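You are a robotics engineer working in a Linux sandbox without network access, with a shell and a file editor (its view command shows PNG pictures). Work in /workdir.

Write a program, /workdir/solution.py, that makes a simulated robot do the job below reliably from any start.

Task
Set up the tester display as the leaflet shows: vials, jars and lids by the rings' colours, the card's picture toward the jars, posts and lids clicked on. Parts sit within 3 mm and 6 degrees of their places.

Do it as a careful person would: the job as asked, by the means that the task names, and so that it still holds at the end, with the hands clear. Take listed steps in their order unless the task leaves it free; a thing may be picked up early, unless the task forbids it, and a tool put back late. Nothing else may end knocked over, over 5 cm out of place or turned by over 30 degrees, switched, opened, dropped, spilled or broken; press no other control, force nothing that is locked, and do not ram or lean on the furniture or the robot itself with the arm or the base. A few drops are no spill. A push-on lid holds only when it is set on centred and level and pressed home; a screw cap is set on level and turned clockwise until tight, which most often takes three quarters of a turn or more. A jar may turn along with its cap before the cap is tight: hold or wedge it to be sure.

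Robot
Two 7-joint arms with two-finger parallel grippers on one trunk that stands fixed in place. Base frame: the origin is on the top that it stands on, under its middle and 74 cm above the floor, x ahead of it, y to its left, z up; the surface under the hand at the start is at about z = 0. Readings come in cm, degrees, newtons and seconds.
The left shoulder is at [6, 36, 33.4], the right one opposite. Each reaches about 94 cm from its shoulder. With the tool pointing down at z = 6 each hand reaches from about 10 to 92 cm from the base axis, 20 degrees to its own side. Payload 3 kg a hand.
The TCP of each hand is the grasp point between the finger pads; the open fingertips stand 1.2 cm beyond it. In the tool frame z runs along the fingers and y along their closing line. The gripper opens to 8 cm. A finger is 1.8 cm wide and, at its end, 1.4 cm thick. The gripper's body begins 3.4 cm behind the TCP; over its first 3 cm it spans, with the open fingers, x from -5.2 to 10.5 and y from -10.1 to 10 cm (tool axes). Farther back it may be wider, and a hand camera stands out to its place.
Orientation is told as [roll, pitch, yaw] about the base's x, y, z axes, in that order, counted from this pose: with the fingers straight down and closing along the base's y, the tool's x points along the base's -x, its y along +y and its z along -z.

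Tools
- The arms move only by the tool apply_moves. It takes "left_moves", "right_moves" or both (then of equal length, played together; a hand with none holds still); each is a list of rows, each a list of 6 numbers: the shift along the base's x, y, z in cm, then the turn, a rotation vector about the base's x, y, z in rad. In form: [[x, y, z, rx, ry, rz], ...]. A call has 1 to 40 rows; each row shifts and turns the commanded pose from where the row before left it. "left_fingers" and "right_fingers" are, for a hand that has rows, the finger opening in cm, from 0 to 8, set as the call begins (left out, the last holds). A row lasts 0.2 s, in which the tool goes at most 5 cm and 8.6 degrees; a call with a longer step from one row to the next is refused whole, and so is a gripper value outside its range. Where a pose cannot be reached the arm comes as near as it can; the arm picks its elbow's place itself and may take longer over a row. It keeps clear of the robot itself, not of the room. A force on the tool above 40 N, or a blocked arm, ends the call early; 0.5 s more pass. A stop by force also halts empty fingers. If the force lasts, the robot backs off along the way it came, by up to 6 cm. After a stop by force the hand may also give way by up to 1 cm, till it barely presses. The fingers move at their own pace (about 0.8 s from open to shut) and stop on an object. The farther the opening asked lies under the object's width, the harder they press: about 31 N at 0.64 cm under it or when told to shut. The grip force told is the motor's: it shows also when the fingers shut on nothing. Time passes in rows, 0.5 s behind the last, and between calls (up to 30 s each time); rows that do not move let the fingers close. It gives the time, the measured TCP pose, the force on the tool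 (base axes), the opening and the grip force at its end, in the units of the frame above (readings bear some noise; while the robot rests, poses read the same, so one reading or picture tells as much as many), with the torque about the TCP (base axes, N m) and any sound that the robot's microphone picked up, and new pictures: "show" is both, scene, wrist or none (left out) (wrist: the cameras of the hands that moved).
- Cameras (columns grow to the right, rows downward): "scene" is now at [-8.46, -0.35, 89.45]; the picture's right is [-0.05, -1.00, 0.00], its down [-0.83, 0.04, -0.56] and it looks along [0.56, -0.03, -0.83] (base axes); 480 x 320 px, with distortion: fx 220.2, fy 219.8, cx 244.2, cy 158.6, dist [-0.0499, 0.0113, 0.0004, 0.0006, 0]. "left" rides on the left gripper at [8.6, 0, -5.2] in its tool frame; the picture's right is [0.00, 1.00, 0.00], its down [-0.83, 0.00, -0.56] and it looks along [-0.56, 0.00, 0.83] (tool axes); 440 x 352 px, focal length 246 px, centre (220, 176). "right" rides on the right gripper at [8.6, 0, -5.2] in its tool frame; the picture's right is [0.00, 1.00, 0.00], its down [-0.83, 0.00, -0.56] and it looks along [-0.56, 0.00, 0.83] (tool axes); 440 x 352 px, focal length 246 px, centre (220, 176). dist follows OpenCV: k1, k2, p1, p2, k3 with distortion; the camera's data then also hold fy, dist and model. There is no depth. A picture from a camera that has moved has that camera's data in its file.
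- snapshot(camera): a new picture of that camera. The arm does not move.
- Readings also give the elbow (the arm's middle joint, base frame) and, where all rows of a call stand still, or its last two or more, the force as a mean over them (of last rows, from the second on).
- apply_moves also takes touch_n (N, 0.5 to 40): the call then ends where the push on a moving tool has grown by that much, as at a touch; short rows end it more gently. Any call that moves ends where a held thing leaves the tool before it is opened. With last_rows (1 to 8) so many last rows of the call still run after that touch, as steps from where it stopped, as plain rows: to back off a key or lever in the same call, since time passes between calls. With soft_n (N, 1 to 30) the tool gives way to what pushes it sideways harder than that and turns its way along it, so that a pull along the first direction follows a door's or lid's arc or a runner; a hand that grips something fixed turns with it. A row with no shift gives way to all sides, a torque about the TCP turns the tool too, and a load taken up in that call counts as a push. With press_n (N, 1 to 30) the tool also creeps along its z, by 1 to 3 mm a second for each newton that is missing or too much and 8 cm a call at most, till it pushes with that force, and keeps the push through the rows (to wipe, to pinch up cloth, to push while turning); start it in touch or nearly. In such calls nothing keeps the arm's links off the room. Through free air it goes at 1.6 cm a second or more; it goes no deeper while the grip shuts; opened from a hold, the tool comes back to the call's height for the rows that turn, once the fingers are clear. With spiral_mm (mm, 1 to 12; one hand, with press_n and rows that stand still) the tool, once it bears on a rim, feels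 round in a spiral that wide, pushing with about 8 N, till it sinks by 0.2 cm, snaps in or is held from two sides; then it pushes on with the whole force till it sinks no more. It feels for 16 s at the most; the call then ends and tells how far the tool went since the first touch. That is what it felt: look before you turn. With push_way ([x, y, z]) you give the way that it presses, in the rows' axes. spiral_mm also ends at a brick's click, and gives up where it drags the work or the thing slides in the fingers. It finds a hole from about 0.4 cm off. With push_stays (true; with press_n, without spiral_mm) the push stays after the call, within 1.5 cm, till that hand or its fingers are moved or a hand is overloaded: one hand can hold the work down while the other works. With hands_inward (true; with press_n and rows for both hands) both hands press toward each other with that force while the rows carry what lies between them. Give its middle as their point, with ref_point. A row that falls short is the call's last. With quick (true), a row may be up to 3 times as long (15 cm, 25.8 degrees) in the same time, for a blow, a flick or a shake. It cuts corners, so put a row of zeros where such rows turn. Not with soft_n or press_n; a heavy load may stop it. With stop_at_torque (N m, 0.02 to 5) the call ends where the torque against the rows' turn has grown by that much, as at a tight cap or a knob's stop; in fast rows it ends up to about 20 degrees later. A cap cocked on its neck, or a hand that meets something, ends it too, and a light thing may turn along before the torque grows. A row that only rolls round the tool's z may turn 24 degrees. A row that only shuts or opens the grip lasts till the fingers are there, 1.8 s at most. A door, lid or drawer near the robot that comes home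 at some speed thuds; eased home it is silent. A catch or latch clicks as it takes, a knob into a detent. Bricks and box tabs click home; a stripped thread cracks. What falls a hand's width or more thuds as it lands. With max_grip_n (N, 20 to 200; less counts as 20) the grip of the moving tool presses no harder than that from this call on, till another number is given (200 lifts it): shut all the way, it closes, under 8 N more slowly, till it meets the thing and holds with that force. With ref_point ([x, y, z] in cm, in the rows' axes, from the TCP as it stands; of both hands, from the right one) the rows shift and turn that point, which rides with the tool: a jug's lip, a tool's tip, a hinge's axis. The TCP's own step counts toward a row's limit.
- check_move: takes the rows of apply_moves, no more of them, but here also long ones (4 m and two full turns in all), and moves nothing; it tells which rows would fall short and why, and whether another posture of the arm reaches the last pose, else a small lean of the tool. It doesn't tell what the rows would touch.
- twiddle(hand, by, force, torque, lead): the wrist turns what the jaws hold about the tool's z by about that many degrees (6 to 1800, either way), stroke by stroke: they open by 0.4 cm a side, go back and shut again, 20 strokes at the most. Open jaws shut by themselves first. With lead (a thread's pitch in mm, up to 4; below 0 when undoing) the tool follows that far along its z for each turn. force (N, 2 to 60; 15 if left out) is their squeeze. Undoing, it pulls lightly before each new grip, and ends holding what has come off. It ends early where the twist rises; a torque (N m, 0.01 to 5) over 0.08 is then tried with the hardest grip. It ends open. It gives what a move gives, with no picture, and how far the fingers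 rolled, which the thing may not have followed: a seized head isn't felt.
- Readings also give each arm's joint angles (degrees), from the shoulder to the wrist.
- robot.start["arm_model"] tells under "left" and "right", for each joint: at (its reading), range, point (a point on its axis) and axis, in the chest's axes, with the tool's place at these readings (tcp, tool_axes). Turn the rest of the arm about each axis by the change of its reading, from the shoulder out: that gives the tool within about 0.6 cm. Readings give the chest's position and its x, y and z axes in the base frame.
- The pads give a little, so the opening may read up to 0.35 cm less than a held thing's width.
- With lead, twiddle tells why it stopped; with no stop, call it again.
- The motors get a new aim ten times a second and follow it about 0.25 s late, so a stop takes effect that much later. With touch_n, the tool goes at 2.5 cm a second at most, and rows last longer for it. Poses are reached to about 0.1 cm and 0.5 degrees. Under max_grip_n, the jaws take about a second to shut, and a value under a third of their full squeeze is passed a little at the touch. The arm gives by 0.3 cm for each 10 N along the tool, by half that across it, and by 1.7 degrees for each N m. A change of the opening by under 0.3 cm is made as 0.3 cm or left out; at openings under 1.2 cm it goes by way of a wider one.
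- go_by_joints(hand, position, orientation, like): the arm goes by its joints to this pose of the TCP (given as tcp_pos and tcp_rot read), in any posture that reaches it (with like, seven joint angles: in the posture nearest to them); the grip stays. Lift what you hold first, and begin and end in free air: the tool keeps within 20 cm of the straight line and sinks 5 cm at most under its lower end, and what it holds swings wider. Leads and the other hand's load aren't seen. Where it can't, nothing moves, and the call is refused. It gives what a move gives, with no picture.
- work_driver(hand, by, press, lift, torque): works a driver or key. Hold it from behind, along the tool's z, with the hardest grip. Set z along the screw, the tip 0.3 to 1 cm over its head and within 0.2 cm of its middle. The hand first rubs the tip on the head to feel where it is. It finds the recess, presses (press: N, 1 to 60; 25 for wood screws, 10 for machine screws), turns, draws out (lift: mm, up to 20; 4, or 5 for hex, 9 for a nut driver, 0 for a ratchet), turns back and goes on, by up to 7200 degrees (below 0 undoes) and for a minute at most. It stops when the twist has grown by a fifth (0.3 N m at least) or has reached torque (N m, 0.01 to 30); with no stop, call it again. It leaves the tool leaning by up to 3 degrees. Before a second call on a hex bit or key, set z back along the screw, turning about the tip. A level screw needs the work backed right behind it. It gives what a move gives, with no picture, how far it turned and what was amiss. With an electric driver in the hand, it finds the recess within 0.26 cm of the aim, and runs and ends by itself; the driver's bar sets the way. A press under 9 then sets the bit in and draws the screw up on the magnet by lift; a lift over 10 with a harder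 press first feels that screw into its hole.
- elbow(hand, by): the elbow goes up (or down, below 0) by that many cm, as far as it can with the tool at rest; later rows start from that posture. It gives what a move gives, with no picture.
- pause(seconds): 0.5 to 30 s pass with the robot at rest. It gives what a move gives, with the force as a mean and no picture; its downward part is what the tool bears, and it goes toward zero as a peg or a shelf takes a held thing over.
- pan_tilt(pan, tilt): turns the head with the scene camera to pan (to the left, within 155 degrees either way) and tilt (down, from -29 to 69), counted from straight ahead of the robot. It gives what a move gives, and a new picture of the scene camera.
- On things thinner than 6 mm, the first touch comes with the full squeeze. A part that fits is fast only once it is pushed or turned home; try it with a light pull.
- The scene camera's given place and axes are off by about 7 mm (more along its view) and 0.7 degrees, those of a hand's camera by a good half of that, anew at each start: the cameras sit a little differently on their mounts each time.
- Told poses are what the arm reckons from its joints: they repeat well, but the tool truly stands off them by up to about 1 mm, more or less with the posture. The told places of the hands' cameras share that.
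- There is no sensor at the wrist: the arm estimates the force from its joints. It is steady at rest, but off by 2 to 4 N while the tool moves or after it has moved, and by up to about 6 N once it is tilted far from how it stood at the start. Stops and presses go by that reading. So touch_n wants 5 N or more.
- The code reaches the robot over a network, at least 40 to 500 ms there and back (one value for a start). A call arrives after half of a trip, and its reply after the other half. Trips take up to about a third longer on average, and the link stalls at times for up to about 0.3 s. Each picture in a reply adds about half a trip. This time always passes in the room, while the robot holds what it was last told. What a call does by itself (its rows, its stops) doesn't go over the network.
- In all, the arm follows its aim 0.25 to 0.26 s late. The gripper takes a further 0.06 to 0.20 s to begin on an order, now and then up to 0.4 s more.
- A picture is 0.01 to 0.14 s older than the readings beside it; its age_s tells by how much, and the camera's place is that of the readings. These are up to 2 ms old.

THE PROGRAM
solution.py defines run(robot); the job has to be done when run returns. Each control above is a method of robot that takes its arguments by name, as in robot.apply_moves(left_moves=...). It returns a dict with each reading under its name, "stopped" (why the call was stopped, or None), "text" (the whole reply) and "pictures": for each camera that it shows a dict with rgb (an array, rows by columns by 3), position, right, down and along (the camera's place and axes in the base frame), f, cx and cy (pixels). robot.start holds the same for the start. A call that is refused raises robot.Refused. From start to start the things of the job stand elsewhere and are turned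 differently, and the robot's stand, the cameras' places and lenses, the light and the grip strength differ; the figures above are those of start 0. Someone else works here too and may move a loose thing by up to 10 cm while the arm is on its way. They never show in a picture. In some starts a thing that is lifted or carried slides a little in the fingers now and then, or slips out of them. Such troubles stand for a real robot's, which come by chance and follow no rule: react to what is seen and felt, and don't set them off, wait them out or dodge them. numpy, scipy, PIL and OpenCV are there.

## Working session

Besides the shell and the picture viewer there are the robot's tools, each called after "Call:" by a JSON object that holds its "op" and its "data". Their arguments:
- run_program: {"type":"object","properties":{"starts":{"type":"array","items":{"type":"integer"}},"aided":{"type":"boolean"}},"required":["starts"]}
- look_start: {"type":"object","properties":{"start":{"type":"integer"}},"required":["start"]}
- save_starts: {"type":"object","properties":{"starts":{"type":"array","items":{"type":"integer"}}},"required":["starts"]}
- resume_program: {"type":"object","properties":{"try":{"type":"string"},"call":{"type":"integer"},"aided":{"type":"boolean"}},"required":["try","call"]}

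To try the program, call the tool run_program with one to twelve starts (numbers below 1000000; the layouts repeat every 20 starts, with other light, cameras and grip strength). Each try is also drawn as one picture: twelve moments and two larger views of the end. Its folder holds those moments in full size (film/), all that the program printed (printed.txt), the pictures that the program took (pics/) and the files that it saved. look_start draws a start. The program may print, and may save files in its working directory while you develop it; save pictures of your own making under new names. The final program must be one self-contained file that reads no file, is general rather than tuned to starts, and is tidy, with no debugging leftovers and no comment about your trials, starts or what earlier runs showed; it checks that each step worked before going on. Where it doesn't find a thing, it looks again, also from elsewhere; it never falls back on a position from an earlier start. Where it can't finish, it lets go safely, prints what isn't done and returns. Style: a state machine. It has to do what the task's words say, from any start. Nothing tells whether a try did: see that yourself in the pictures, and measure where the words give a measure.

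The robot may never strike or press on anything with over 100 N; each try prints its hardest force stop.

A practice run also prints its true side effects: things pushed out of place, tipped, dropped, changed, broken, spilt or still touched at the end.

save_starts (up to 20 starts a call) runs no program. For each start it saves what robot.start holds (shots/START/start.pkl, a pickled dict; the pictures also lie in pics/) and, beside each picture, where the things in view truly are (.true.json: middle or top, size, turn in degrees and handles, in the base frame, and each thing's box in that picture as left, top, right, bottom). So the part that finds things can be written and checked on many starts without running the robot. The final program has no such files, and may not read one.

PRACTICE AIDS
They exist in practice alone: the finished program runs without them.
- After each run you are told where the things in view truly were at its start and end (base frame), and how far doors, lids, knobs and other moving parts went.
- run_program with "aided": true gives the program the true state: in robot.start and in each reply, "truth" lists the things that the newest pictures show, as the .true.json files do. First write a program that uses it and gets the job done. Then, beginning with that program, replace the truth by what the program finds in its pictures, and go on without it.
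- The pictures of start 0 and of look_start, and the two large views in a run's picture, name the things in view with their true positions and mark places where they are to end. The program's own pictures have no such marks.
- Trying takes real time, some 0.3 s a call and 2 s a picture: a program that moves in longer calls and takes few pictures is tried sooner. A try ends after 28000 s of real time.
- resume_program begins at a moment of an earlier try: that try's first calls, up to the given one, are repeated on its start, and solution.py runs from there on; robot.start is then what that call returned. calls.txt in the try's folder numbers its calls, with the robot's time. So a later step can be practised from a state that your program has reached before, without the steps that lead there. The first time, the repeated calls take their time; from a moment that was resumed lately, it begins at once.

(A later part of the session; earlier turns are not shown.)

```bash
cd /workdir/dev; cat p4_arm.py p6_plan.py
```

```text
# ------------------------------------------------------------------------------------- arms

FLYING_HEIGHT = 34.0                # above everything on the table
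STILL = np.zeros((1, 6))


class Trouble(Exception):
    """A step did not work out."""


def heading_of(tool):
    return float(np.degrees(np.arctan2(-tool[0, 1], tool[1, 1])))


class Arm:
    """One arm: its kinematics, its latest readings and its plain moves."""

    def __init__(self, robot, name):
        self.robot, self.name = robot, name
        model = robot.start["arm_model"][name]
        chest = pose_of(robot.start["chest position"], np.array(robot.start["chest axes"]).T)
        self.zero, self.limits = np.array(model["at"]), np.array(model["range"])
        self.axes, self.points = unit(model["axis"]) @ chest[:3, :3].T, apply(chest, model["point"])
        self.tool = chest @ pose_of(model["tcp"], Rotation.from_matrix(np.array(model["tool_axes"]).T).as_matrix())
        self.shoulder = self.points[1]
        self.gains, self.mount = np.ones(3), np.eye(4)
        self.held = self.hold = None        # the thing in the fingers, and its pose in the tool's frame
        self.parked = self.heard_click = False
        self.read(robot.start)
        self.aim = self.pose                # the commanded pose, which the tool follows within a dead band

    def read(self, reply):
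        def reading(key):
            return np.array(reply[f"{self.name}_{key}"], float)

        self.pose = pose_of(reading("tcp_pos"), turn("xyz", reading("tcp_rot")) @ TOOL_DOWN)
        self.joints, self.force, self.gap = reading("joint angles"), reading("wrist_force"), float(reading("finger_gap"))
        self.heard_click |= any(sound in str(reply.get("heard")) for sound in ("snap", "click"))
        if self.held:
            self.held.pose = self.pose @ self.hold
        return reply

    def forward(self, joints):
        """The tool's pose at these joint angles, and each joint's axis and a point on it."""
        moved, axes, points = np.eye(4), [], []
        for axis, point, angle in zip(self.axes, self.points, np.radians(joints - self.zero)):
            axes.append(moved[:3, :3] @ axis)
            points.append(apply(moved, point))
            spin = cv2.Rodrigues(axis * angle)[0]
            moved = moved @ pose_of(point - spin @ point, spin)
        return moved @ self.tool, np.array(axes), np.array(points)

    def bearing_of(self, tool):
        wrist = apply(tool, (0, 0, -20)) - self.shoulder
        return float(np.degrees(np.arctan2(wrist[1], wrist[0])))

    def solve(self, goal):
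        """The joint angles that reach a tool pose with the elbow up, or None."""
        joints = np.array([self.bearing_of(goal) * self.axes[0, 2], 15, 0, 115, 0, 55, 0])
        joints[6] = (heading_of(goal) - heading_of(self.forward(joints)[0])) * np.sign(self.axes[6, 2])
        moving = [0, 1, 3, 4, 5, 6]
        for _ in range(20):
            tool, axes, points = self.forward(joints)
            error = twist_between(tool, goal) * [1, 1, 1, 30, 30, 30]
            if np.abs(error).max() < 0.1:
                joints[6] = wrap(joints[6] - self.limits[6].mean()) + self.limits[6].mean()
                return joints if self.leeway(joints) > 0 else None
            jacobian = np.hstack([np.cross(axes, tool[:3, 3] - points), 30 * axes])[moving].T
            step = np.linalg.solve(jacobian.T @ jacobian + np.eye(6), jacobian.T @ error)
            joints[moving] += np.degrees(step) / max(1.0, np.abs(step).max() / 0.5)
        return None

    def leeway(self, joints):
        """By how many degrees a posture stays off the joints' limits and off the stretched arm."""
        return min((joints - self.limits[:, 0]).min() - 3, (self.limits[:, 1] - joints).min() - 3, joints[3] - 35)

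    def swing(self, start, goal):
        """The change of heading from the tool's present pose to a goal that keeps the wrist in range."""
        change, joints = wrap(heading_of(goal) - heading_of(start)), self.solve(goal)
        if joints is None:
            return change
        likely = self.bearing_of(goal) - self.bearing_of(start) + (joints[6] - self.joints[6]) * np.sign(self.axes[6, 2])
        return likely + wrap(change - likely)

    def line(self, start, goal, step=4.0, angle=8.0):
        """Tool poses from `start` to `goal`, at most `step` cm and `angle` degrees apart."""
        swing = self.swing(start, goal)
        rest = twist_between(start, pose_of(goal[:3, 3], turn("z", -swing) @ goal[:3, :3]))
        count = int(max(np.linalg.norm(rest[:3]) / step, (abs(swing) + np.degrees(np.linalg.norm(rest[3:]))) / angle)) + 1
        return [nudged(nudged(start, share * rest), [0, 0, 0, 0, 0, share * np.radians(swing)])
                for share in np.linspace(0, 1, count + 1)]

    def play(self, rows, fingers=None, **options):
        if fingers is not None:
            options[f"{self.name}_fingers"] = float(np.clip(fingers, 0, 8))
        self.parked = False
        for first in range(0, len(rows), 40):
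            batch = np.array(rows[first:first + 40])
            reply = self.read(self.robot.apply_moves(**{f"{self.name}_moves": batch.tolist()}, **options))
            for row in batch:
                self.aim = nudged(self.aim, row)
            if reply["stopped"] or "press_n" in options or self.miss(self.aim) > 0.5:
                self.aim = self.pose
                break
        return reply

    def steer(self, goal, step=4.0, **options):
        poses = self.line(self.aim, goal, step)
        return self.play([twist_between(*pair) for pair in zip(poses, poses[1:])], **options)

    def miss(self, goal):
        twist = twist_between(self.pose, goal)
        return np.linalg.norm(twist[:3]) + 10 * np.linalg.norm(twist[3:])

    def glide(self, goal, step=4.0, **options):
        """Goes straight to a pose through free air."""
        for _ in range(2):
            reply = self.steer(goal, step, **options)
            if reply["stopped"]:
                raise Trouble(f"the {self.name} hand was stopped: {reply['stopped']}")
            if self.miss(goal) < 0.5:
                return
        raise Trouble(f"the {self.name} hand does not reach its goal")

    def rise(self, height, step=4.0):
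        if self.pose[2, 3] < height - 0.5:
            self.glide(self.within_reach(self.aim, height), step)

    def within_reach(self, tool, height):
        """The tool pose at another height, drawn toward the middle of the arm's range if need be."""
        tool = raised(tool, height)
        outward = (tool[:3, 3] - self.shoulder) * [1, 1, 0]
        poses = [shifted(tool, share * (55 * unit(outward) - outward)) for share in np.linspace(0, 0.6, 7)]
        return next((pose for pose in poses if self.solve(pose) is not None), tool)

    def go_by_joints(self, goal, joints):
        orientation = Rotation.from_matrix(goal[:3, :3] @ TOOL_DOWN).as_euler("xyz", degrees=True)
        self.read(self.robot.go_by_joints(hand=self.name, position=goal[:3, 3].tolist(),
                                          orientation=orientation.tolist(), like=joints.tolist()))
        self.aim, self.parked = goal if self.miss(goal) < 0.5 else self.pose, False

    def fly(self, goal):
        """Takes the empty hand over everything to above a goal, and the elbow up; a refused swing goes in two."""
        self.rise(FLYING_HEIGHT)
        above = self.within_reach(goal, max(FLYING_HEIGHT, goal[2, 3]))
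        joints = self.solve(above)
        if joints is None:
            raise Trouble(f"the {self.name} hand has no posture for its goal")
        try:
            self.go_by_joints(above, joints)
        except self.robot.Refused:
            halfway = (self.joints + joints) / 2
            self.go_by_joints(self.within_reach(self.forward(halfway)[0], FLYING_HEIGHT + 4), halfway)
            self.glide(above)

    def park(self):
        """Swings the arm out to its own side."""
        if not self.parked:
            bearing = 35 * np.sign(self.shoulder[1])
            place = self.shoulder * [1, 1, 0] + turn("z", bearing) @ [44, 0, 42]
            self.fly(pose_of(place, tool_axes(bearing)))
            self.parked = True

    def set_fingers(self, opening):
        self.play(STILL, fingers=opening)

    def touch_down(self, goal, newtons=7.0, step=0.25):
        """Goes toward a pose until it touches something; tells whether it did."""
        return bool(self.steer(goal, step, touch_n=newtons)["stopped"])

    def lower(self, goal):
        """Goes down to a pose through air that should be free, ready to stop at a touch."""
        self.glide(goal, step=0.5, touch_n=15)

    def press(self, newtons, seconds, **options):
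        """Keeps up a downward push of that strength."""
        self.play(STILL.repeat(round(5 * seconds), axis=0), press_n=newtons, push_way=[0, 0, -1], **options)

    def picture(self):
        return self.robot.snapshot(camera=self.name)["pictures"][self.name]

    def view(self, picture=None):
        view = View(picture or self.picture(), self.gains, self.mount)
        view.blockers = [(fingers_shape(self.gap), self.pose)]
        return view


# --------------------------------------------------------------------------------- planning


@dataclass(frozen=True)
class Grip:
    """Where the TCP is in the part's frame, how the hand is turned there, and the width it spans."""
    z: float
    width: float
    x: float = 0.0
    heading: float = 0.0
    lean: float = 0.0
    aside: float = 0.0      # how far the TCP is off the part's axis, toward the side that the hand leans to
    cost: float = 0.0

    @property
    def pose(self):
        return upright(self.x, 0, self.z, self.heading) @ pose_of((-np.sign(self.lean) * self.aside, 0, 0), tool_axes(0, self.lean))


def lying_grips(heights, width, aside, heading=0, leans=(48, -70, 43, -76, 55, 90, -90)):
    """Grips for a part that lies: from the side of its top, or else from straight above."""
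    return [Grip(z, width, 0, heading, lean, aside, 1.0 + 0.1 * rank + 0.2 * place)
            for place, z in enumerate(heights) for rank, lean in enumerate(leans)]


GRIPS = {
    "post": [Grip(6.0, 1.8), Grip(6.0, 2.6, heading=90, cost=0.4), Grip(6.4, 1.8, lean=15, cost=0.6),
             *(Grip(6.2, 1.8, lean=lean, cost=0.8) for lean in both_ways(30)),
             *lying_grips([6.0], 1.8, 0.35), *lying_grips([6.0], 2.6, 0.72, heading=90)],
    "riser": [Grip(2.8, 4.4), *(Grip(4.3, 2.94, x, heading=90, cost=1.5) for x in both_ways(2.9))],
    "card": [Grip(7.2, 0.4), Grip(7.2, 0.4, heading=180)],
    "vial": [Grip(3.6, 2.2, lean=10), Grip(5.6, 1.44, lean=10, cost=0.6), Grip(3.9, 2.2, lean=-38, cost=0.9),
             *lying_grips([3.3, 4.0], 2.2, 0.55)],
    "jar": [Grip(2.35, 3.74, lean=8), Grip(2.45, 3.74, lean=16, cost=0.4), Grip(2.35, 3.74, cost=0.4),
            *lying_grips([2.6], 3.74, 0.6, leans=(-60, 33, 90, -90))],
    "lid": [Grip(1.5, 3.76, lean=8), Grip(1.6, 3.76, lean=16, cost=0.4), Grip(1.45, 3.76, cost=0.4)]}
SINKS = {"post": 0.93, "riser": 1.15, "card": 1.8, "vial": 1.2, "jar": 0.77, "lid": 0.7}    # how deep each goes in
CLICKS = ("post", "lid")
WIDE_PLAY, CLOSE_PLAY = 1.3, 0.6    # by how much the fingers open beyond a part's width


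@dataclass
class Plan:
    arm: Arm
    grip: Grip
    opening: float
    pick: np.ndarray        # tool poses
    place: np.ndarray
    cost: float


def clearance(shapes, tool, bodies, enough=2.0):
    """The least gap between shapes that ride on the tool and the bodies."""
    return min([enough] + [gap_between(shape, tool @ hold, *body, enough) for shape, hold in shapes for body in bodies])


def hand_shapes(opening):
    return [(HAND_BODY, np.eye(4)), (fingers_shape(opening), np.eye(4))]


def stance_cost(arm, tool, hand, bodies):
    """How awkward it is to have the hand at a pose: inf if it touches something or is out of reach."""
    lowest = [apply(tool, shape.skin)[:, 2].min() for shape, _ in hand]
    if lowest[0] < BOARD_TOP + 0.2 or lowest[1] < 0.05:
        return np.inf
    postures = [arm.solve(shifted(tool, lift * UP)) for lift in (0, 8)]
    if any(joints is None for joints in postures):
        return np.inf
    gap = clearance(hand, tool, bodies)
    elbow, wrist = arm.forward(postures[0])[2][[3, 5]]
    forearm = np.linspace(elbow, wrist, 6)
    gap = min([gap] + [shape.distance(apply(inverse(pose), forearm)) - 7.5 for shape, pose in bodies if shape.radius > 15])
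    if gap < 0.15:
        return np.inf
    return 1.5 * max(0.0, 1.3 - gap) ** 2 + max(0.0, 1 - min(map(arm.leeway, postures)) / 25) ** 2


def cheapest(options, cost_of, limit=np.inf):
    """Of (least cost, option) pairs, the one whose full cost is lowest and under the limit."""
    best = limit, None
    for least, option in sorted(options, key=lambda entry: entry[0]):
        if least >= best[0] - 0.02:
            break
        cost = least + cost_of(option)
        if cost < best[0]:
            best = cost, option
    return best


def shyness(thing, tool):
    """The cost of going about a step in the same way as when it went wrong."""
    return sum(1.5 * ramp(abs(wrap(heading_of(tool) - heading_of(old))), 60, 10)
               for old in thing.shunned if np.linalg.norm((tool - old)[:2, 3]) < 12)


def tools_for(thing, pose, hold):
    """The tool poses that put a thing at a pose, or at one that looks the same, with the hand above it."""
    tools = [pose @ upright(0, 0, 0, spin) @ inverse(hold) for spin in range(0, 360, thing.shape.symmetry or 15)]
    return [tool for tool in tools if abs(tool[2, 1]) < 0.45 and tool[2, 2] < -0.2]


def plan_place(world, arm, thing, end, hold, width):
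    """The cost and the tool pose for setting a thing down at a pose; the camera best looks from the display's front."""
    front, hand, bodies = yaw_of(world.plinth.pose) + 90, hand_shapes(width + CLOSE_PLAY), world.bodies(thing)
    options = [(0.3 * abs(wrap(heading_of(tool) - front)) / 90 * (not thing.shape.symmetry)
                + 5 * abs(tool[2, 1]) + shyness(thing, tool), tool) for tool in tools_for(thing, end, hold)]
    return cheapest(options, lambda tool: stance_cost(arm, tool, hand, bodies))


def plan_pick(world, arm, thing, start, grip, place, limit):
    """The cost, and the tool pose and opening, for taking a thing with little turning of the wrist till `place`."""
    wrist, sense, middle = arm.solve(place)[6], np.sign(arm.axes[6, 2]), arm.limits[6].mean()
    hands, bodies = {play: hand_shapes(grip.width + play) for play in (WIDE_PLAY, CLOSE_PLAY)}, world.bodies(thing)
    options = []
    for tool in tools_for(thing, start, inverse(grip.pose)):
        angle = wrist + sense * (arm.bearing_of(place) - heading_of(place) + heading_of(tool) - arm.bearing_of(tool))
        cost = 0.4 * abs(wrap(angle - middle) + middle - wrist) / 180 + 2 * abs(tool[2, 1]) + shyness(thing, tool)
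        options += [(cost + 2.0 * (play == CLOSE_PLAY), (tool, play)) for play in hands]
    return cheapest(options, lambda option: stance_cost(arm, option[0], hands[option[1]], bodies), limit)


def plan_transfer(world, arms, thing, start, end, places=None):
    """The best hand and grip for taking a thing from one pose to another, or None.

    `places` keeps the ways of setting it down for further calls with the same end.
    """
    best, places = None, {} if places is None else places
    for grip in GRIPS[thing.kind]:
        for arm in sorted(arms, key=lambda arm: np.linalg.norm(arm.shoulder - start[:3, 3])):
            least, limit = grip.cost + np.linalg.norm(arm.shoulder - start[:3, 3]) / 100, best.cost if best else np.inf
            if least >= limit or not tools_for(thing, start, inverse(grip.pose)):
                continue
            if (arm, grip) not in places:
                places[arm, grip] = plan_place(world, arm, thing, end, inverse(grip.pose), grip.width)
            place_cost, place = places[arm, grip]
            if place is not None:
                pick_cost, pick = plan_pick(world, arm, thing, start, grip, place, limit - least - place_cost)
                if pick is not None:
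                    best = Plan(arm, grip, grip.width + pick[1], pick[0], place, least + place_cost + pick_cost)
    return best


def plan_detour(world, arms, thing, spots):
    """A pose at one of the spots to which a thing can be taken, and from which it can go to its seat; or None."""
    rest, bodies, places = thing.resting_pose(), world.bodies(thing), {}
    settling = np.radians(wrap(tilt_of(rest), 90)) * unit(np.cross(rest[:3, 2], UP))
    settled = pose_of(axes=nudged(rest, [0, 0, 0, *settling])[:3, :3])
    settled = shifted(settled, -np.append(apply(settled, thing.shape.middle)[:2], apply(settled, thing.shape.skin)[:, 2].min()))

    def awkwardness(spot):
        room = min([9.0] + [shape.distance(apply(inverse(pose), spot[None])) for shape, pose in bodies])
        return np.linalg.norm(spot - thing.middle) / 10 - room

    def first_leg(pose):
        plan = plan_transfer(world, arms, thing, rest, pose)
        return plan.cost / 4 if plan else np.inf

    tried = []
    for spot in sorted(spots, key=awkwardness):
        if len(tried) < 12 and all(np.linalg.norm(spot - other) > 5 for other in tried):
            tried.append(spot)
            poses = [upright(*spot, yaw) @ settled
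                     for yaw in (range(0, 360, 30) if thing.shape.symmetry or tilt_of(rest) > 45 else [0])]
            onward = [(plan_transfer(world, arms, thing, pose, thing.seat_pose(), places), pose) for pose in poses
                      if clearance([(thing.shape, np.eye(4))], pose, bodies) > 1.0]
            stopover = cheapest([(plan.cost, pose) for plan, pose in onward if plan], first_leg)[1]
            if stopover is not None:
                return stopover
    return None


def plan_look(world, arms, point, distance, lean, headings):
    """The hand and tool pose from which a camera sees a point, given (cost, heading) pairs."""
    options = []
    for cost, heading in headings:
        for more in (0, 15, 30):
            axes = tool_axes(heading, lean + more)
            tool = pose_of(point - axes @ apply(CAMERA_IN_TOOL, (0, -0.08 * distance, distance)), axes)
            options += [(cost + more / 10 + np.linalg.norm(arm.shoulder - point) / 50, (arm, tool)) for arm in arms]
    hand, bodies = hand_shapes(8), world.bodies()
    return cheapest(options, lambda option: 3 * stance_cost(*option, hand, bodies))[1]


def plan_route(arm, goal, bodies):
    """The lowest height at which the hand and its load can cross to above a goal."""
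    shapes = hand_shapes(arm.gap) + ([(arm.held.shape, arm.hold)] if arm.held else [])
    height = max(arm.pose[2, 3], goal[2, 3])
    for tool in arm.line(arm.pose, goal, 2.0, 8.0):
        hangs = tool[2, 3] - min(apply(tool @ hold, shape.skin)[:, 2].min() for shape, hold in shapes)
        height = max(height, hangs + BOARD_TOP + 2.0)
        while height < FLYING_HEIGHT and clearance(shapes, raised(tool, height), bodies, 1.5) < 1.5:
            height += 1.0
    return height
```

```bash
cd /workdir/dev; cat p7_job.py; cat tail.py
```

```text
# -------------------------------------------------------------------------------------- job

MOST_TRIES = 8                      # troubles with one part before it is given up
HOVERS = (2.5, 0.9)                 # a held part is measured this far above its seat's rim


class Job:
    """The state machine: each state is a method that returns the next one."""

    def __init__(self, robot):
        self.robot = robot
        self.arms = [Arm(robot, name) for name in ("left", "right")]
        self.arm = self.world = self.part = self.plan = None
        self.goal = None            # the tool's pose with the part in its seat
        self.stopover = None        # where the part is set down first, if it cannot go straight to its seat
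        self.setbacks = 0
        self.ready = self.inspected = False

    def run(self):
        state = self.survey_table
        while state:
            try:
                state = state()
            except (Trouble, self.robot.Refused) as trouble:
                print(f"{state.__name__} ({self.part or 'table'}): {trouble}")
                self.setbacks += 1
                state = self.recover if self.setbacks < 60 else self.finish if state != self.finish else None

    # Helpers

    def use(self, arm):
        for other in self.arms:
            if other is not arm:
                other.park()
        self.arm = arm

    def scene_view(self):
        self.use(None)
        picture = self.robot.snapshot(camera="scene")["pictures"]["scene"]
        rgb = np.asarray(picture["rgb"])
        return View(picture, white_balance(rgb[len(rgb) // 3:, rgb.shape[1] // 4:-rgb.shape[1] // 4]))

    def go_to_look(self, point, distance, lean, headings, arms=None):
        """Brings a hand's camera to where it sees a point; tells whether any can get there."""
        choice = plan_look(self.world, arms or self.arms, point, distance, lean, headings)
        if choice:
            self.use(choice[0])
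            self.arm.fly(choice[1])
            self.arm.glide(choice[1], fingers=8)
        return bool(choice)

    def go_to_look_down(self, point, wanted):
        """As `go_to_look`, from high up and with a heading near the wanted one."""
        return self.go_to_look(point, 38, -18, [(abs(wrap(heading - wanted)) / 180, heading) for heading in range(-180, 180, 30)])

    def holds_part(self):
        return self.arm.gap > 0.5 * self.plan.grip.width

    def check_hold(self):
        if not self.holds_part():
            raise Trouble("it has slipped out of the fingers")

    def plan_for(self, part, arms):
        end = part.seat_pose() if self.stopover is None else self.stopover
        return plan_transfer(self.world, arms, part, part.resting_pose(), end)

    def track_part(self, view):
        """Brings the part's pose up to date, and those of the loose parts around it."""
        self.world.update(view, but=self.part)
        if not self.part.score or not self.world.follow(view, self.part, careful=True):
            self.part.score = 0.0
            raise Trouble("it is not where it was")

    def locate_base(self, view, base):
        """Measures the plinth afresh in a view, then what stands between it and a seat; tells whether any shows."""
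        world = self.world
        if base is world.plinth:
            match = world.match(view, base)
            if match.in_view > 0.15 and match.quality < LIKELY:
                match = world.find(view, base, base.middle, 12.0)
            below = False
        else:
            below = self.locate_base(view, base.base)
            match = world.match(view, base, SEATED if below else STANDING)
        seen = match.in_view > 0.08 and match.quality > LIKELY and np.trace(match.covariance[:2, :2]) < 0.4 ** 2
        if seen:
            world.carry_along(base, match.pose)
        return seen or below

    def locate_held(self, view):
        """Measures how the part sits in the fingers, in which it may have slid or swung."""
        arm, part = self.arm, self.part
        doubt = covariance_of((0.3, 0.1, 0.4, 0.6, 4, 0.6), arm.pose[:3, :3])
        others = self.world.bodies(part)
        match = fit(view, part.shape, part.pose, doubt, others)
        if match.quality < 0.75:
            starts = [arm.pose @ pose_of((x, 0, 0), turn("y", swing)) @ inverse(arm.pose) @ shifted(part.pose, -drop * UP)
                      for x in (0, -0.4, 0.4) for drop in (0, 0.4, 0.9, 1.5) for swing in (0, -10, 10)]
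            moved = max((fit(view, part.shape, pose, doubt, others, (8, 5, 3, 2, 1.5)) for pose in starts),
                        key=lambda match: match.score)
            match = moved if moved.score > match.score + 0.1 else match
        if match.quality > SURE:
            part.observe(match)
            arm.hold = inverse(arm.pose) @ part.pose

    def has_gone_in(self):
        sink = SINKS[self.part.kind]
        return self.part.pose[2, 3] - self.part.seat_pose()[2, 3] < max(0.6 * sink, sink - 0.45)

    def cross_to(self, goal):
        """Takes the hand and its load up, over and down to a pose."""
        arm = self.arm
        height = plan_route(arm, goal, self.world.bodies(arm.held))
        for pose in (raised(arm.aim, height), raised(goal, height)):
            if arm.miss(pose) > 0.3:
                arm.glide(pose, step=3.0)
                self.check_hold()
        if arm.miss(goal) > 0.3:
            arm.lower(goal)
            self.check_hold()

    def let_go(self):
        """Opens the fingers a little and draws them off the part."""
        arm = self.arm
        arm.set_fingers(self.plan.grip.width + CLOSE_PLAY)
        top = apply(arm.held.pose, arm.held.shape.skin)[:, 2].max()
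        arm.held = None
        arm.rise(top + 7.0, step=2.0)

    def set_down(self, tool):
        """Sets the held part down on the table or a board."""
        self.cross_to(shifted(tool, 2.5 * UP))
        if not self.arm.touch_down(shifted(tool, -1.0 * UP)):
            raise Trouble("there is nothing under it to stand on")
        self.part.believe(self.part.pose, LOOSE)
        self.let_go()

    def look_at_seat(self, view, part):
        """Measures a part that should be in its seat; None if the view does not show it there."""
        match = self.world.match(view, part, covariance_of((0.3, 0.3, 0.2, 2, 2, 3)))
        if part.kind == "card" and shows_picture(view, match.pose) is False:
            match = fit(view, part.shape, match.pose @ upright(0, 0, 0, 180), SEATED, self.world.bodies(part))
        return match if match.quality > LIKELY and match.in_view > 0.35 else None

    # Getting ready

    def survey_table(self):
        """Finds the plinth and what is in the way, with the head's camera."""
        plinth, leaflet = plinth_shape(COLOURS).core, leaflet_shape()
        for pan, tilt in ((None, None), (0, 56), (20, 52), (-20, 52), (0, 66)):
            if pan is not None:
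                self.robot.pan_tilt(pan=pan, tilt=tilt)
            scene = self.scene_view()
            found, stand = best_match(scene, plinth, (45, 0), 45), best_match(scene, leaflet, (25, 0), 45)
            if min(found.score, stand.score) > 0.72:
                break
        if found.score < SURE:
            raise Trouble("the plinth is not in sight")
        fixtures = [(SHOULDER, upright(*arm.shoulder[:2], 0)) for arm in self.arms] + [(NECK, np.eye(4))]
        fixtures += clutter_in(scene, found.pose[:2, 3])
        if stand.score > SURE:
            fixtures.append((leaflet, stand.pose))
        self.world = World(fixtures)
        self.world.plinth.pose, self.world.plinth.score = found.pose, found.score
        return self.calibrate_cameras

    def calibrate_cameras(self):
        """Each hand looks at the plinth from several sides: that gives its camera's true place and the rings' colours."""
        world, plinth = self.world, self.world.plinth
        for arm in self.arms:
            pictures = []
            for heading, distance, lean in ((0, 34, -12), (110, 26, 0), (-125, 28, -25), (-40, 20, 8)):
                headings = [(abs(off) / 40, heading + off) for off in range(-60, 61, 20)]
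                if self.go_to_look(plinth.middle, distance, lean, headings, [arm]):
                    pictures.append((arm.picture(), arm.pose))
            if len(pictures) < 3:
                continue
            arm.gains = white_balance(np.hstack([picture["rgb"] for picture, _ in pictures]))
            views = [arm.view(picture) for picture, _ in pictures]
            for view, (_, pose) in zip(views, pictures):
                view.blockers = [(fingers_shape(8), pose)]
            matches = [best_match(view, plinth.shape.core, plinth.middle, 12.0) for view in views]
            seen = [(view, plinth.shape.core.nearest_alike(match.pose, plinth.pose))
                    for view, match in zip(views, matches) if match.score > LIKELY]
            if len(seen) < 2:
                raise Trouble(f"the {arm.name} camera does not see the plinth")
            views, poses = zip(*seen)
            if not world.parts:
                flip, colours = read_rings(views, poses)
                poses = [pose @ upright(0, 0, 0, flip) for pose in poses]
                plinth.shape = plinth_shape(colours)
                world.list_parts(colours)
            matches = [fit(view, plinth.shape, pose, covariance_of((1, 1, 1, 1.5, 1.5, 3))) for view, pose in zip(views, poses)]
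            arm.mount, plinth.pose = calibrate(views, matches)
        if not world.parts:
            raise Trouble("no hand gets a look at the plinth")
        self.ready = True
        return self.find_parts

    def find_parts(self):
        """Looks for the missing parts: where they were last seen, then all over the work area."""
        world = self.world

        def spots():
            yield from [part.middle * [1, 1, 0] for part in world.parts if not part.score and part.pose is not None]
            yield from world.places_to_search(self.scene_view())

        for count, spot in enumerate(spots()):
            if self.go_to_look_down(spot, 50 * (count + self.setbacks)):
                view = self.arm.view()
                world.update(view)
                world.scan(view, spot, 27.0)
            enough = CERTAIN if count < 4 else SURE
            if all(part.placed or part.score > enough for part in world.parts if part.tries < MOST_TRIES):
                break
        for part in world.parts:
            part.tries += 0 if part.score else MOST_TRIES // 2
        world.footing += [part.middle[:2] for part in world.parts if part.score > CERTAIN]
        return self.choose_part

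    # One part

    def choose_part(self):
        """The next part in the leaflet's order; of equals one that has fallen, else the easiest."""
        self.stopover, due = None, [part for part in self.world.parts if not part.placed]
        if not due:
            return self.inspect_display
        due = [part for part in due if part.kind == due[0].kind and part.tries < MOST_TRIES]
        if not due:
            return self.finish
        for part in due:
            self.part = part
            if not part.score:
                return self.find_parts
            if part.is_seated(part.pose) and (part.clicked or part.kind not in CLICKS):
                return self.verify
        plans = [(self.plan_for(part, self.arms), part) for part in due]
        costs = [plan.cost - 100 * (part.dropped or tilt_of(part.pose) > 45) if plan else 100 + part.tries for plan, part in plans]
        self.part = due[int(np.argmin(costs))]
        fallen_post = self.part.kind == "post" and tilt_of(self.part.pose) > 45
        return self.size_up if self.part.kind in ("riser", "card") or fallen_post else self.approach

    def size_up(self):
        """Looks at a long part from its side, which shows both its ends and the card's picture."""
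        part, world = self.part, self.world
        length = part.pose[:3, 2 if tilt_of(part.pose) > 45 else 0]
        headings = [(abs(off) / 30 + 0.3 * (side == (90 if part.tries % 2 else -90)),
                     np.degrees(np.arctan2(length[1], length[0])) + side + off) for side in (90, -90) for off in range(-45, 46, 15)]
        if not self.go_to_look(part.middle, 27, 0 if part.kind == "card" else -15, headings):
            raise Trouble("no hand gets a look at it")
        view = self.arm.view()
        world.update(view, but=part)
        if not world.discover(view, part, part.middle, 12.0):
            part.score = 0.0
            raise Trouble("it is not where it was")
        if part.kind == "card":
            facing = shows_picture(view, part.pose)
            if facing is None:
                raise Trouble("its faces are not in view")
            part.pose = part.pose @ upright(0, 0, 0, 0 if facing else 180)
        return self.approach

    def find_stopover(self):
        """Looks for a bare spot to which a part can be taken that cannot go straight to its seat."""
        part, world = self.part, self.world
        middle = (part.middle + 10 * unit(world.plinth.middle - part.middle)) * [1, 1, 0]
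        if not self.go_to_look_down(middle, 70 * self.setbacks):
            raise Trouble("no hand gets a look at it")
        view = self.arm.view()
        self.track_part(view)
        if not self.plan_for(part, self.arms):
            spots = bare_spots(view, world.footing, middle, 24.0, np.hypot(*np.sort(part.shape.half)[1:]))
            self.stopover = plan_detour(world, self.arms, part, spots)
            if self.stopover is None:
                raise Trouble("no grip is free and in reach")
        return self.approach

    def approach(self):
        """Comes down over the part in two stages, looking at each, and follows it if it is being moved."""
        part, world = self.part, self.world
        for stage, above in enumerate((10.0, 2.2, 2.2, 2.2, 2.2)):
            plan = self.plan_for(part, [self.arm] if stage else self.arms)
            if plan is None:
                if not stage and self.stopover is None and part.kind != "card":
                    return self.find_stopover
                raise Trouble("no grip is free and in reach")
            self.use(plan.arm)
            self.plan, arm, expected = plan, plan.arm, part.pose
            pose = raised(plan.pick, apply(part.pose, part.shape.skin)[:, 2].max() + above)
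            if not stage:
                arm.fly(pose)
                arm.glide(pose, fingers=8)
            else:
                if arm.miss(raised(pose, arm.pose[2, 3])) > 2.0:
                    height = plan_route(arm, pose, world.bodies())
                    arm.rise(height)
                    arm.glide(raised(pose, height))
                arm.glide(pose, step=1.5, fingers=plan.opening)
            self.track_part(arm.view())
            shift = part.shape.separation(expected, part.pose)
            if shift > 2.5 and part.kind in ("riser", "card"):
                raise Trouble("it has been moved")
            if stage and shift < 0.4:
                return self.grasp
< truncated lines 307-333 >
...lf):
        """Sets the part down at its stopover, where it is easier to take."""
        place = plan_place(self.world, self.arm, self.part, self.stopover, self.arm.hold, self.plan.grip.width)[1]
        if place is None:
            return self.put_back
        self.part.tries += 1
        self.set_down(place)
        return self.choose_part

    def carry(self):
        """Takes the part to above its seat."""
        arm, part = self.arm, self.part
        place = plan_place(self.world, arm, part, part.seat_pose(), arm.hold, self.plan.grip.width)[1]
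        if place is None:
            return self.put_back
        self.cross_to(shifted(place, (SINKS[part.kind] + HOVERS[0]) * UP))
        return self.align

    def align(self):
        """Measures the held part and its seat in one picture, if need be from higher up, and lines them up."""
        arm, part, located = self.arm, self.part, False
        for _ in range(6):
            view = arm.view()
            if part.kind != "card":
                self.locate_held(view)
            located |= self.locate_base(view, part.base)
            if not located:
                arm.glide(shifted(arm.aim, 4.0 * UP))
                continue
            self.goal = part.seat_pose() @ inverse(arm.hold)
            hover = shifted(self.goal, (SINKS[part.kind] + HOVERS[1]) * UP)
            if arm.miss(hover) < 0.5:
                return self.insert
            if arm.miss(raised(hover, arm.pose[2, 3])) < 1.0:
                arm.lower(hover)
            elif np.isfinite(stance_cost(arm, self.goal, hand_shapes(arm.gap), self.world.bodies(part))):
                self.cross_to(hover)
            else:
                return self.carry
        raise Trouble("it cannot be brought over its seat" if located else "the display is not seen where it stood")

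    def insert(self):
        """Lowers the part until it touches, feels for the seat if it is on the rim, and checks the depth."""
        arm = self.arm
        near = shifted(self.goal, (SINKS[self.part.kind] + 0.45) * UP)
        arm.glide(near)
        lag = 0.7 * (near - arm.pose)[:3, 3] * [1, 1, 0]        # the joints stop a little short of their aim
        arm.glide(shifted(near, lag - 0.15 * UP))
        arm.heard_click = False
        arm.touch_down(shifted(self.goal, lag - 0.3 * UP))
        self.check_hold()
        if not self.has_gone_in():
            arm.press(10, 0.2, spiral_mm=3)
            arm.press(2, 0.6)
            self.check_hold()
        if not self.has_gone_in():
            raise Trouble("it stands on the rim of its seat")
        return self.press if self.part.kind in CLICKS else self.release

    def press(self):
        """Presses a post or lid home, harder each time, until it clicks."""
        arm = self.arm
        for newtons in (17, 28, 30):
            if not arm.heard_click:
                arm.press(newtons, 1.4)
        arm.press(2, 0.8)
        self.part.clicked = arm.heard_click
        if not self.part.clicked:
            raise Trouble("it does not click")
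        return self.release

    def release(self):
        self.let_go()
        return self.verify

    def verify(self):
        """Checks in a picture that the part sits where it should, if need be from the display's front."""
        part, front = self.part, yaw_of(self.world.plinth.pose) + 90
        part.placed, part.pose, seen = True, part.seat_pose(), None
        at_hand = part.kind != "card" and self.arm and np.linalg.norm(self.arm.pose[:3, 3] - part.middle) < 15
        for side in (None, 0, 40, -40)[not at_hand:]:
            if side is not None:
                headings = [(abs(off) / 30, front + side + off) for off in range(-45, 46, 15)]
                if not self.go_to_look(part.middle, 25, -10, headings):
                    continue
            view = self.arm.view()
            match = self.locate_base(view, part.base) and self.look_at_seat(view, part)
            if match and part.is_seated(match.pose):
                part.pose, part.dropped = part.base.pose @ part.seat, False
                print(f"{part}: set")
                return self.choose_part
            seen = match or seen
        part.placed, part.dropped, part.score = False, True, 0.0
        if seen:
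            part.observe(seen)
        raise Trouble("it does not sit in its place")

    # When something goes wrong, and the end

    def recover(self):
        """Goes on with a part that is still held; otherwise clears the hand and begins the step anew."""
        if not self.ready:
            return self.survey_table if self.setbacks < 4 else self.finish
        arm, part = self.arm, self.part
        if part:
            part.tries += 1
            part.shunned += (arm.pose,) if arm else ()
        if arm and arm.held:
            arm.play(STILL)
            if self.holds_part():
                if part.tries > MOST_TRIES + 2:
                    arm.touch_down(raised(arm.pose, 0.0))
                    self.let_go()
                    return self.choose_part
                arm.glide(shifted(arm.aim, 1.5 * UP), step=1.0)
                return self.carry if part.tries < MOST_TRIES and self.stopover is None else self.put_back
            arm.held, part.dropped, part.score, part.shunned = None, True, 0.0, ()
        if arm and not arm.parked:
            arm.set_fingers(arm.gap + CLOSE_PLAY)
            arm.rise(FLYING_HEIGHT, step=2.0)
        return self.choose_part

    def put_back(self):
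        """Sets the held part down where it was taken from."""
        self.part.tries += 1
        self.set_down(self.plan.pick)
        return self.choose_part

    def inspect_display(self):
        """Looks the display over from the front; a part on top that no view bears out is verified anew."""
        world, self.part = self.world, None
        if self.inspected:
            return self.finish
        self.inspected, bases = True, [part.base for part in world.parts if part.placed]
        doubtful = [part for part in world.parts if part.placed and part not in bases and part.kind != "post"]
        for side in (20, -20):
            headings = [(abs(off) / 30, yaw_of(world.plinth.pose) + 90 + side + off) for off in range(-45, 46, 15)]
            if doubtful and self.go_to_look(apply(world.plinth.pose, (0, 0, 6)), 30, 0, headings):
                view = self.arm.view()
                if self.locate_base(view, world.plinth):
                    matches = [self.look_at_seat(view, part) for part in doubtful]
                    doubtful = [part for part, match in zip(doubtful, matches) if not (match and part.is_seated(match.pose))]
        for part in doubtful:
            part.placed = False
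        return self.choose_part

    def finish(self):
        if self.arm and self.arm.held:
            self.put_back()
        self.use(None)
        undone = [str(part) for part in self.world.parts if not part.placed] if self.ready else ["everything"]
        print(f"Not done: {', '.join(undone)}" if undone else "The display is set up.")


def run(robot):
    Job(robot).run()


# ---- development instrumentation (not part of the final program)
import pickle as _pickle, time as _time, os as _os, traceback as _tb, sys as _sys
np.set_printoptions(precision=2, suppress=True, linewidth=220)
_LOG = open('log.txt', 'w'); _T0 = _time.time(); _REC = []; _PIC = [0]; _CALL = [0]; _SIMT = [0.0]
def _log(*a):
    print(f'[{_CALL[0]:3d} {_SIMT[0]:5.0f}s r{_time.time()-_T0:4.0f}]', *a, file=_LOG, flush=True)
def _ps(p):
    return f'({p[0,3]:.2f},{p[1,3]:.2f},{p[2,3]:.2f}) y{yaw_of(p):.1f} t{tilt_of(p):.1f}'
class _Proxy:
    def __init__(s, r): s._r = r; s.start = r.start; s.Refused = r.Refused
    def __getattr__(s, name):
        f = getattr(s._r, name)
        def call(**k):
            rep = f(**k); _CALL[0] += 1
            if rep.get('t') is not None: _SIMT[0] = rep['t']
            h = k.get('hand') or ('left' if 'left_moves' in k else 'right' if 'right_moves' in k else None)
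            if h:
                o = {a: b for a, b in k.items() if 'moves' not in a and a not in ('hand', 'position', 'orientation', 'like')}
                n = len(k.get(h + '_moves', []))
                _log('   ', name[:5], h[0], n, o or '', rep[h+'_tcp_pos'], rep[h+'_tcp_rot'], 'F', rep[h+'_wrist_force'], 'g', rep[h+'_finger_gap'], 'J', [round(a) for a in rep[h+'_joint angles']], 'ez', rep[h+'_elbow'][2],
                     'STOP ' + str(rep['stopped']) if rep['stopped'] else '', 'HEARD ' + str(rep['heard']) if rep.get('heard') else '')
                if 'out of reach' in rep['text'] or 'spiral_mm' in k: _log('      TEXT', rep['text'][-400:].replace('\n', ' | '))
            for c, p in (rep.get('pictures') or {}).items():
                _PIC[0] += 1; p['n'] = _PIC[0]; _log('    pic', _PIC[0], c)
            return rep
        return call
_view_init = View.__init__
def _vi(self, picture, gains, mount=None):
    _view_init(self, picture, gains, mount); self.n = picture.get('n'); self.gains = gains; self.mount = mount
View.__init__ = _vi
def _wrap(cls, name, after):
    f = getattr(cls, name)
    def g(self, *a, **k):
        r = f(self, *a, **k); after(self, r, *a, **k); return r
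    g.__name__ = name; setattr(cls, name, g)
_JOB = [None]
def _rec(kind, view, thing, m):
    j = _JOB[0]
    _REC.append(dict(kind=kind, n=view.n, cam=j.arm.name if j.arm else None, gains=view.gains, mount=view.mount, thing=str(thing), pose=m.pose, q=m.quality, v=m.in_view, tool=j.arm.pose if j.arm else None, gap=j.arm.gap if j.arm else None, state=j.state_name,
                     target=thing is j.part, others=[(str(t), t.pose) for t in (j.world.plinth, *j.world.parts) if t.score and t is not thing]))
def _am(self, m, view, thing, *a, **k):
    _rec('match', view, thing, m)
    if thing is _JOB[0].part or thing.placed or thing is self.plinth or (m.in_view >= .4 and m.quality < .55):
        _log('  match', view.n, thing, f'q{m.quality:.2f} v{m.in_view:.2f}', _ps(m.pose), 'd', twist_between(thing.pose, m.pose)[:3])
_wrap(World, 'match', _am)
def _af(self, m, view, thing, *a, **k):
    _rec('find', view, thing, m); _log('  find', view.n, thing, f'q{m.quality:.2f} v{m.in_view:.2f}', _ps(m.pose) if m.score else '')
_wrap(World, 'find', _af)
def _ao(self, r, m):
    j = _JOB[0]
    if j.arm and j.arm.held is self:
        f = np.kron(np.eye(2), j.arm.pose[:3, :3].T); sc = np.array([1, 1, 1, 57.3, 57.3, 57.3]); p0 = j.arm.pose @ j.arm.hold
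        _log('  held', self, f'q{m.quality:.2f} v{m.in_view:.2f}', 'meas', f @ twist_between(p0, m.pose) * sc, 'sd', np.sqrt(np.diag(f @ m.covariance @ f.T)) * sc, 'used', f @ twist_between(p0, self.pose) * sc)
        class V: n = _PIC[0]; gains = j.arm.gains; mount = j.arm.mount
        _rec('held', V, self, m)
_wrap(Thing, 'observe', _ao)
_play = Arm.play
def _pl(self, rows, fingers=None, **o):
    aim = self.aim
    for row in rows: aim = nudged(aim, np.array(row))
    rep = _play(self, rows, fingers, **o)
    if not rep['stopped'] and 'press_n' not in o: _ERR.append((_CALL[0], self.name, _JOB[0].state_name, twist_between(aim, self.pose)))
    return rep
Arm.play = _pl; _ERR = []
_calibrate = calibrate
def calibrate(views, matches):
    mount, pose = _calibrate(views, matches)
    _log('  calib', mount[:3, 3], np.degrees(Rotation.from_matrix(mount[:3, :3]).as_rotvec()), _ps(pose), [round(m.quality, 2) for m in matches], views[0].gains)
    for v, m in zip(views, matches): _log('     res', twist_between(m.pose, v.pose @ inverse(v.told @ mount) @ pose) * [1, 1, 1, 57.3, 57.3, 57.3])
    return mount, pose
_plan_transfer = plan_transfer
def plan_transfer(world, arms, thing, *a, **k):
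    t = _time.time(); p = _plan_transfer(world, arms, thing, *a, **k)
    _log('  plan', thing, _ps(thing.pose), p and (p.arm.name, tuple(vars(p.grip).values()), round(heading_of(p.pick)), round(heading_of(p.place)), round(p.cost, 2)), f'{_time.time()-t:.1f}s')
    return p
_plan_detour = plan_detour
def plan_detour(world, arms, thing, spots):
    t = _time.time(); p = _plan_detour(world, arms, thing, spots)
    _log('  detour', thing, len(spots), 'spots', p is not None and _ps(p), f'{_time.time()-t:.1f}s'); return p
_STATES = [n for n in 'survey_table calibrate_cameras find_parts choose_part size_up approach grasp carry align insert press release verify recover put_back inspect_display finish set_aside find_stopover'.split() if hasattr(Job, n)]
class _Stop(BaseException): pass
def _state(name):
    f = getattr(Job, name)
    def g(self):
        self.state_name = name
        extra = f'h{self.part.pose[2,3]-self.part.seat_pose()[2,3]:.2f} off {(self.part.pose[:2,3]-self.part.seat_pose()[:2,3])}' if name in ('press', 'release', 'verify') or (name == 'recover' and self.arm and self.arm.held) else ''
        _log('==', name, self.part, extra)
        if name in ('choose_part', 'recover', 'carry', 'find_parts'):
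            r = self.robot; self.robot = None
            for a in self.arms: a.robot = None
            _save(self, name)
            self.robot = r
            for a in self.arms: a.robot = r
        if _STOP(self, name): raise _Stop()
        try: return f(self)
        except Trouble as e:
            _log('!! TROUBLE', name, self.part, e); raise
    g.__name__ = name; setattr(Job, name, g)
class _P(_pickle.Pickler):
    def persistent_id(self, o):
        if isinstance(o, type) and o.__name__ in globals() and globals()[o.__name__] is o: return o.__name__
        if isinstance(o, dict) and o and isinstance(next(iter(o.values())), Outline): return 'dict'
class _U(_pickle.Unpickler):
    def persistent_load(self, k): return {} if k == 'dict' else globals()[k]
def _save(job, name):
    if name != 'carry':
        with open(f'state_{_CALL[0]:04d}.pkl', 'wb') as f: _P(f).dump((job, name, _CALL[0], _PIC[0]))
for _n in _STATES: _state(_n)
_STOP = lambda job, name: False
_RESUME = None
def run(robot):
    r = _Proxy(robot)
    try:
        if _RESUME:
            job, name, _CALL[0], _ = _U(open(_RESUME, 'rb')).load(); job.robot = r
            for a in job.arms: a.robot = r
            for t in job.world.parts:
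                mk = globals()[t.kind + '_shape']; t.shape = mk(t.colour) if t.colour else mk()
            job.world.plinth.shape = plinth_shape([p.colour for p in job.world.parts if p.kind == 'jar'])
            job.survey_table = getattr(job, name)
        else:
            job = Job(r)
        _JOB[0] = job; job.run()
    except _Stop: print('stopped early')
    except Exception: _tb.print_exc(file=_LOG); _tb.print_exc(file=_sys.stdout)
    finally:
        j = _JOB[0]
        if j and j.world:
            for t in (j.world.plinth, *j.world.parts): _log('END', t, t.placed, round(t.score, 2), t.pose is not None and (t.middle, _ps(t.pose)))
        _pickle.dump(_REC, open('rec.pkl', 'wb')); _pickle.dump(_ERR, open('err.pkl', 'wb')); _LOG.flush()
        print(f'calls {_CALL[0]} pics {_PIC[0]} sim {_SIMT[0]:.0f}s real {_time.time()-_T0:.0f}s')
```

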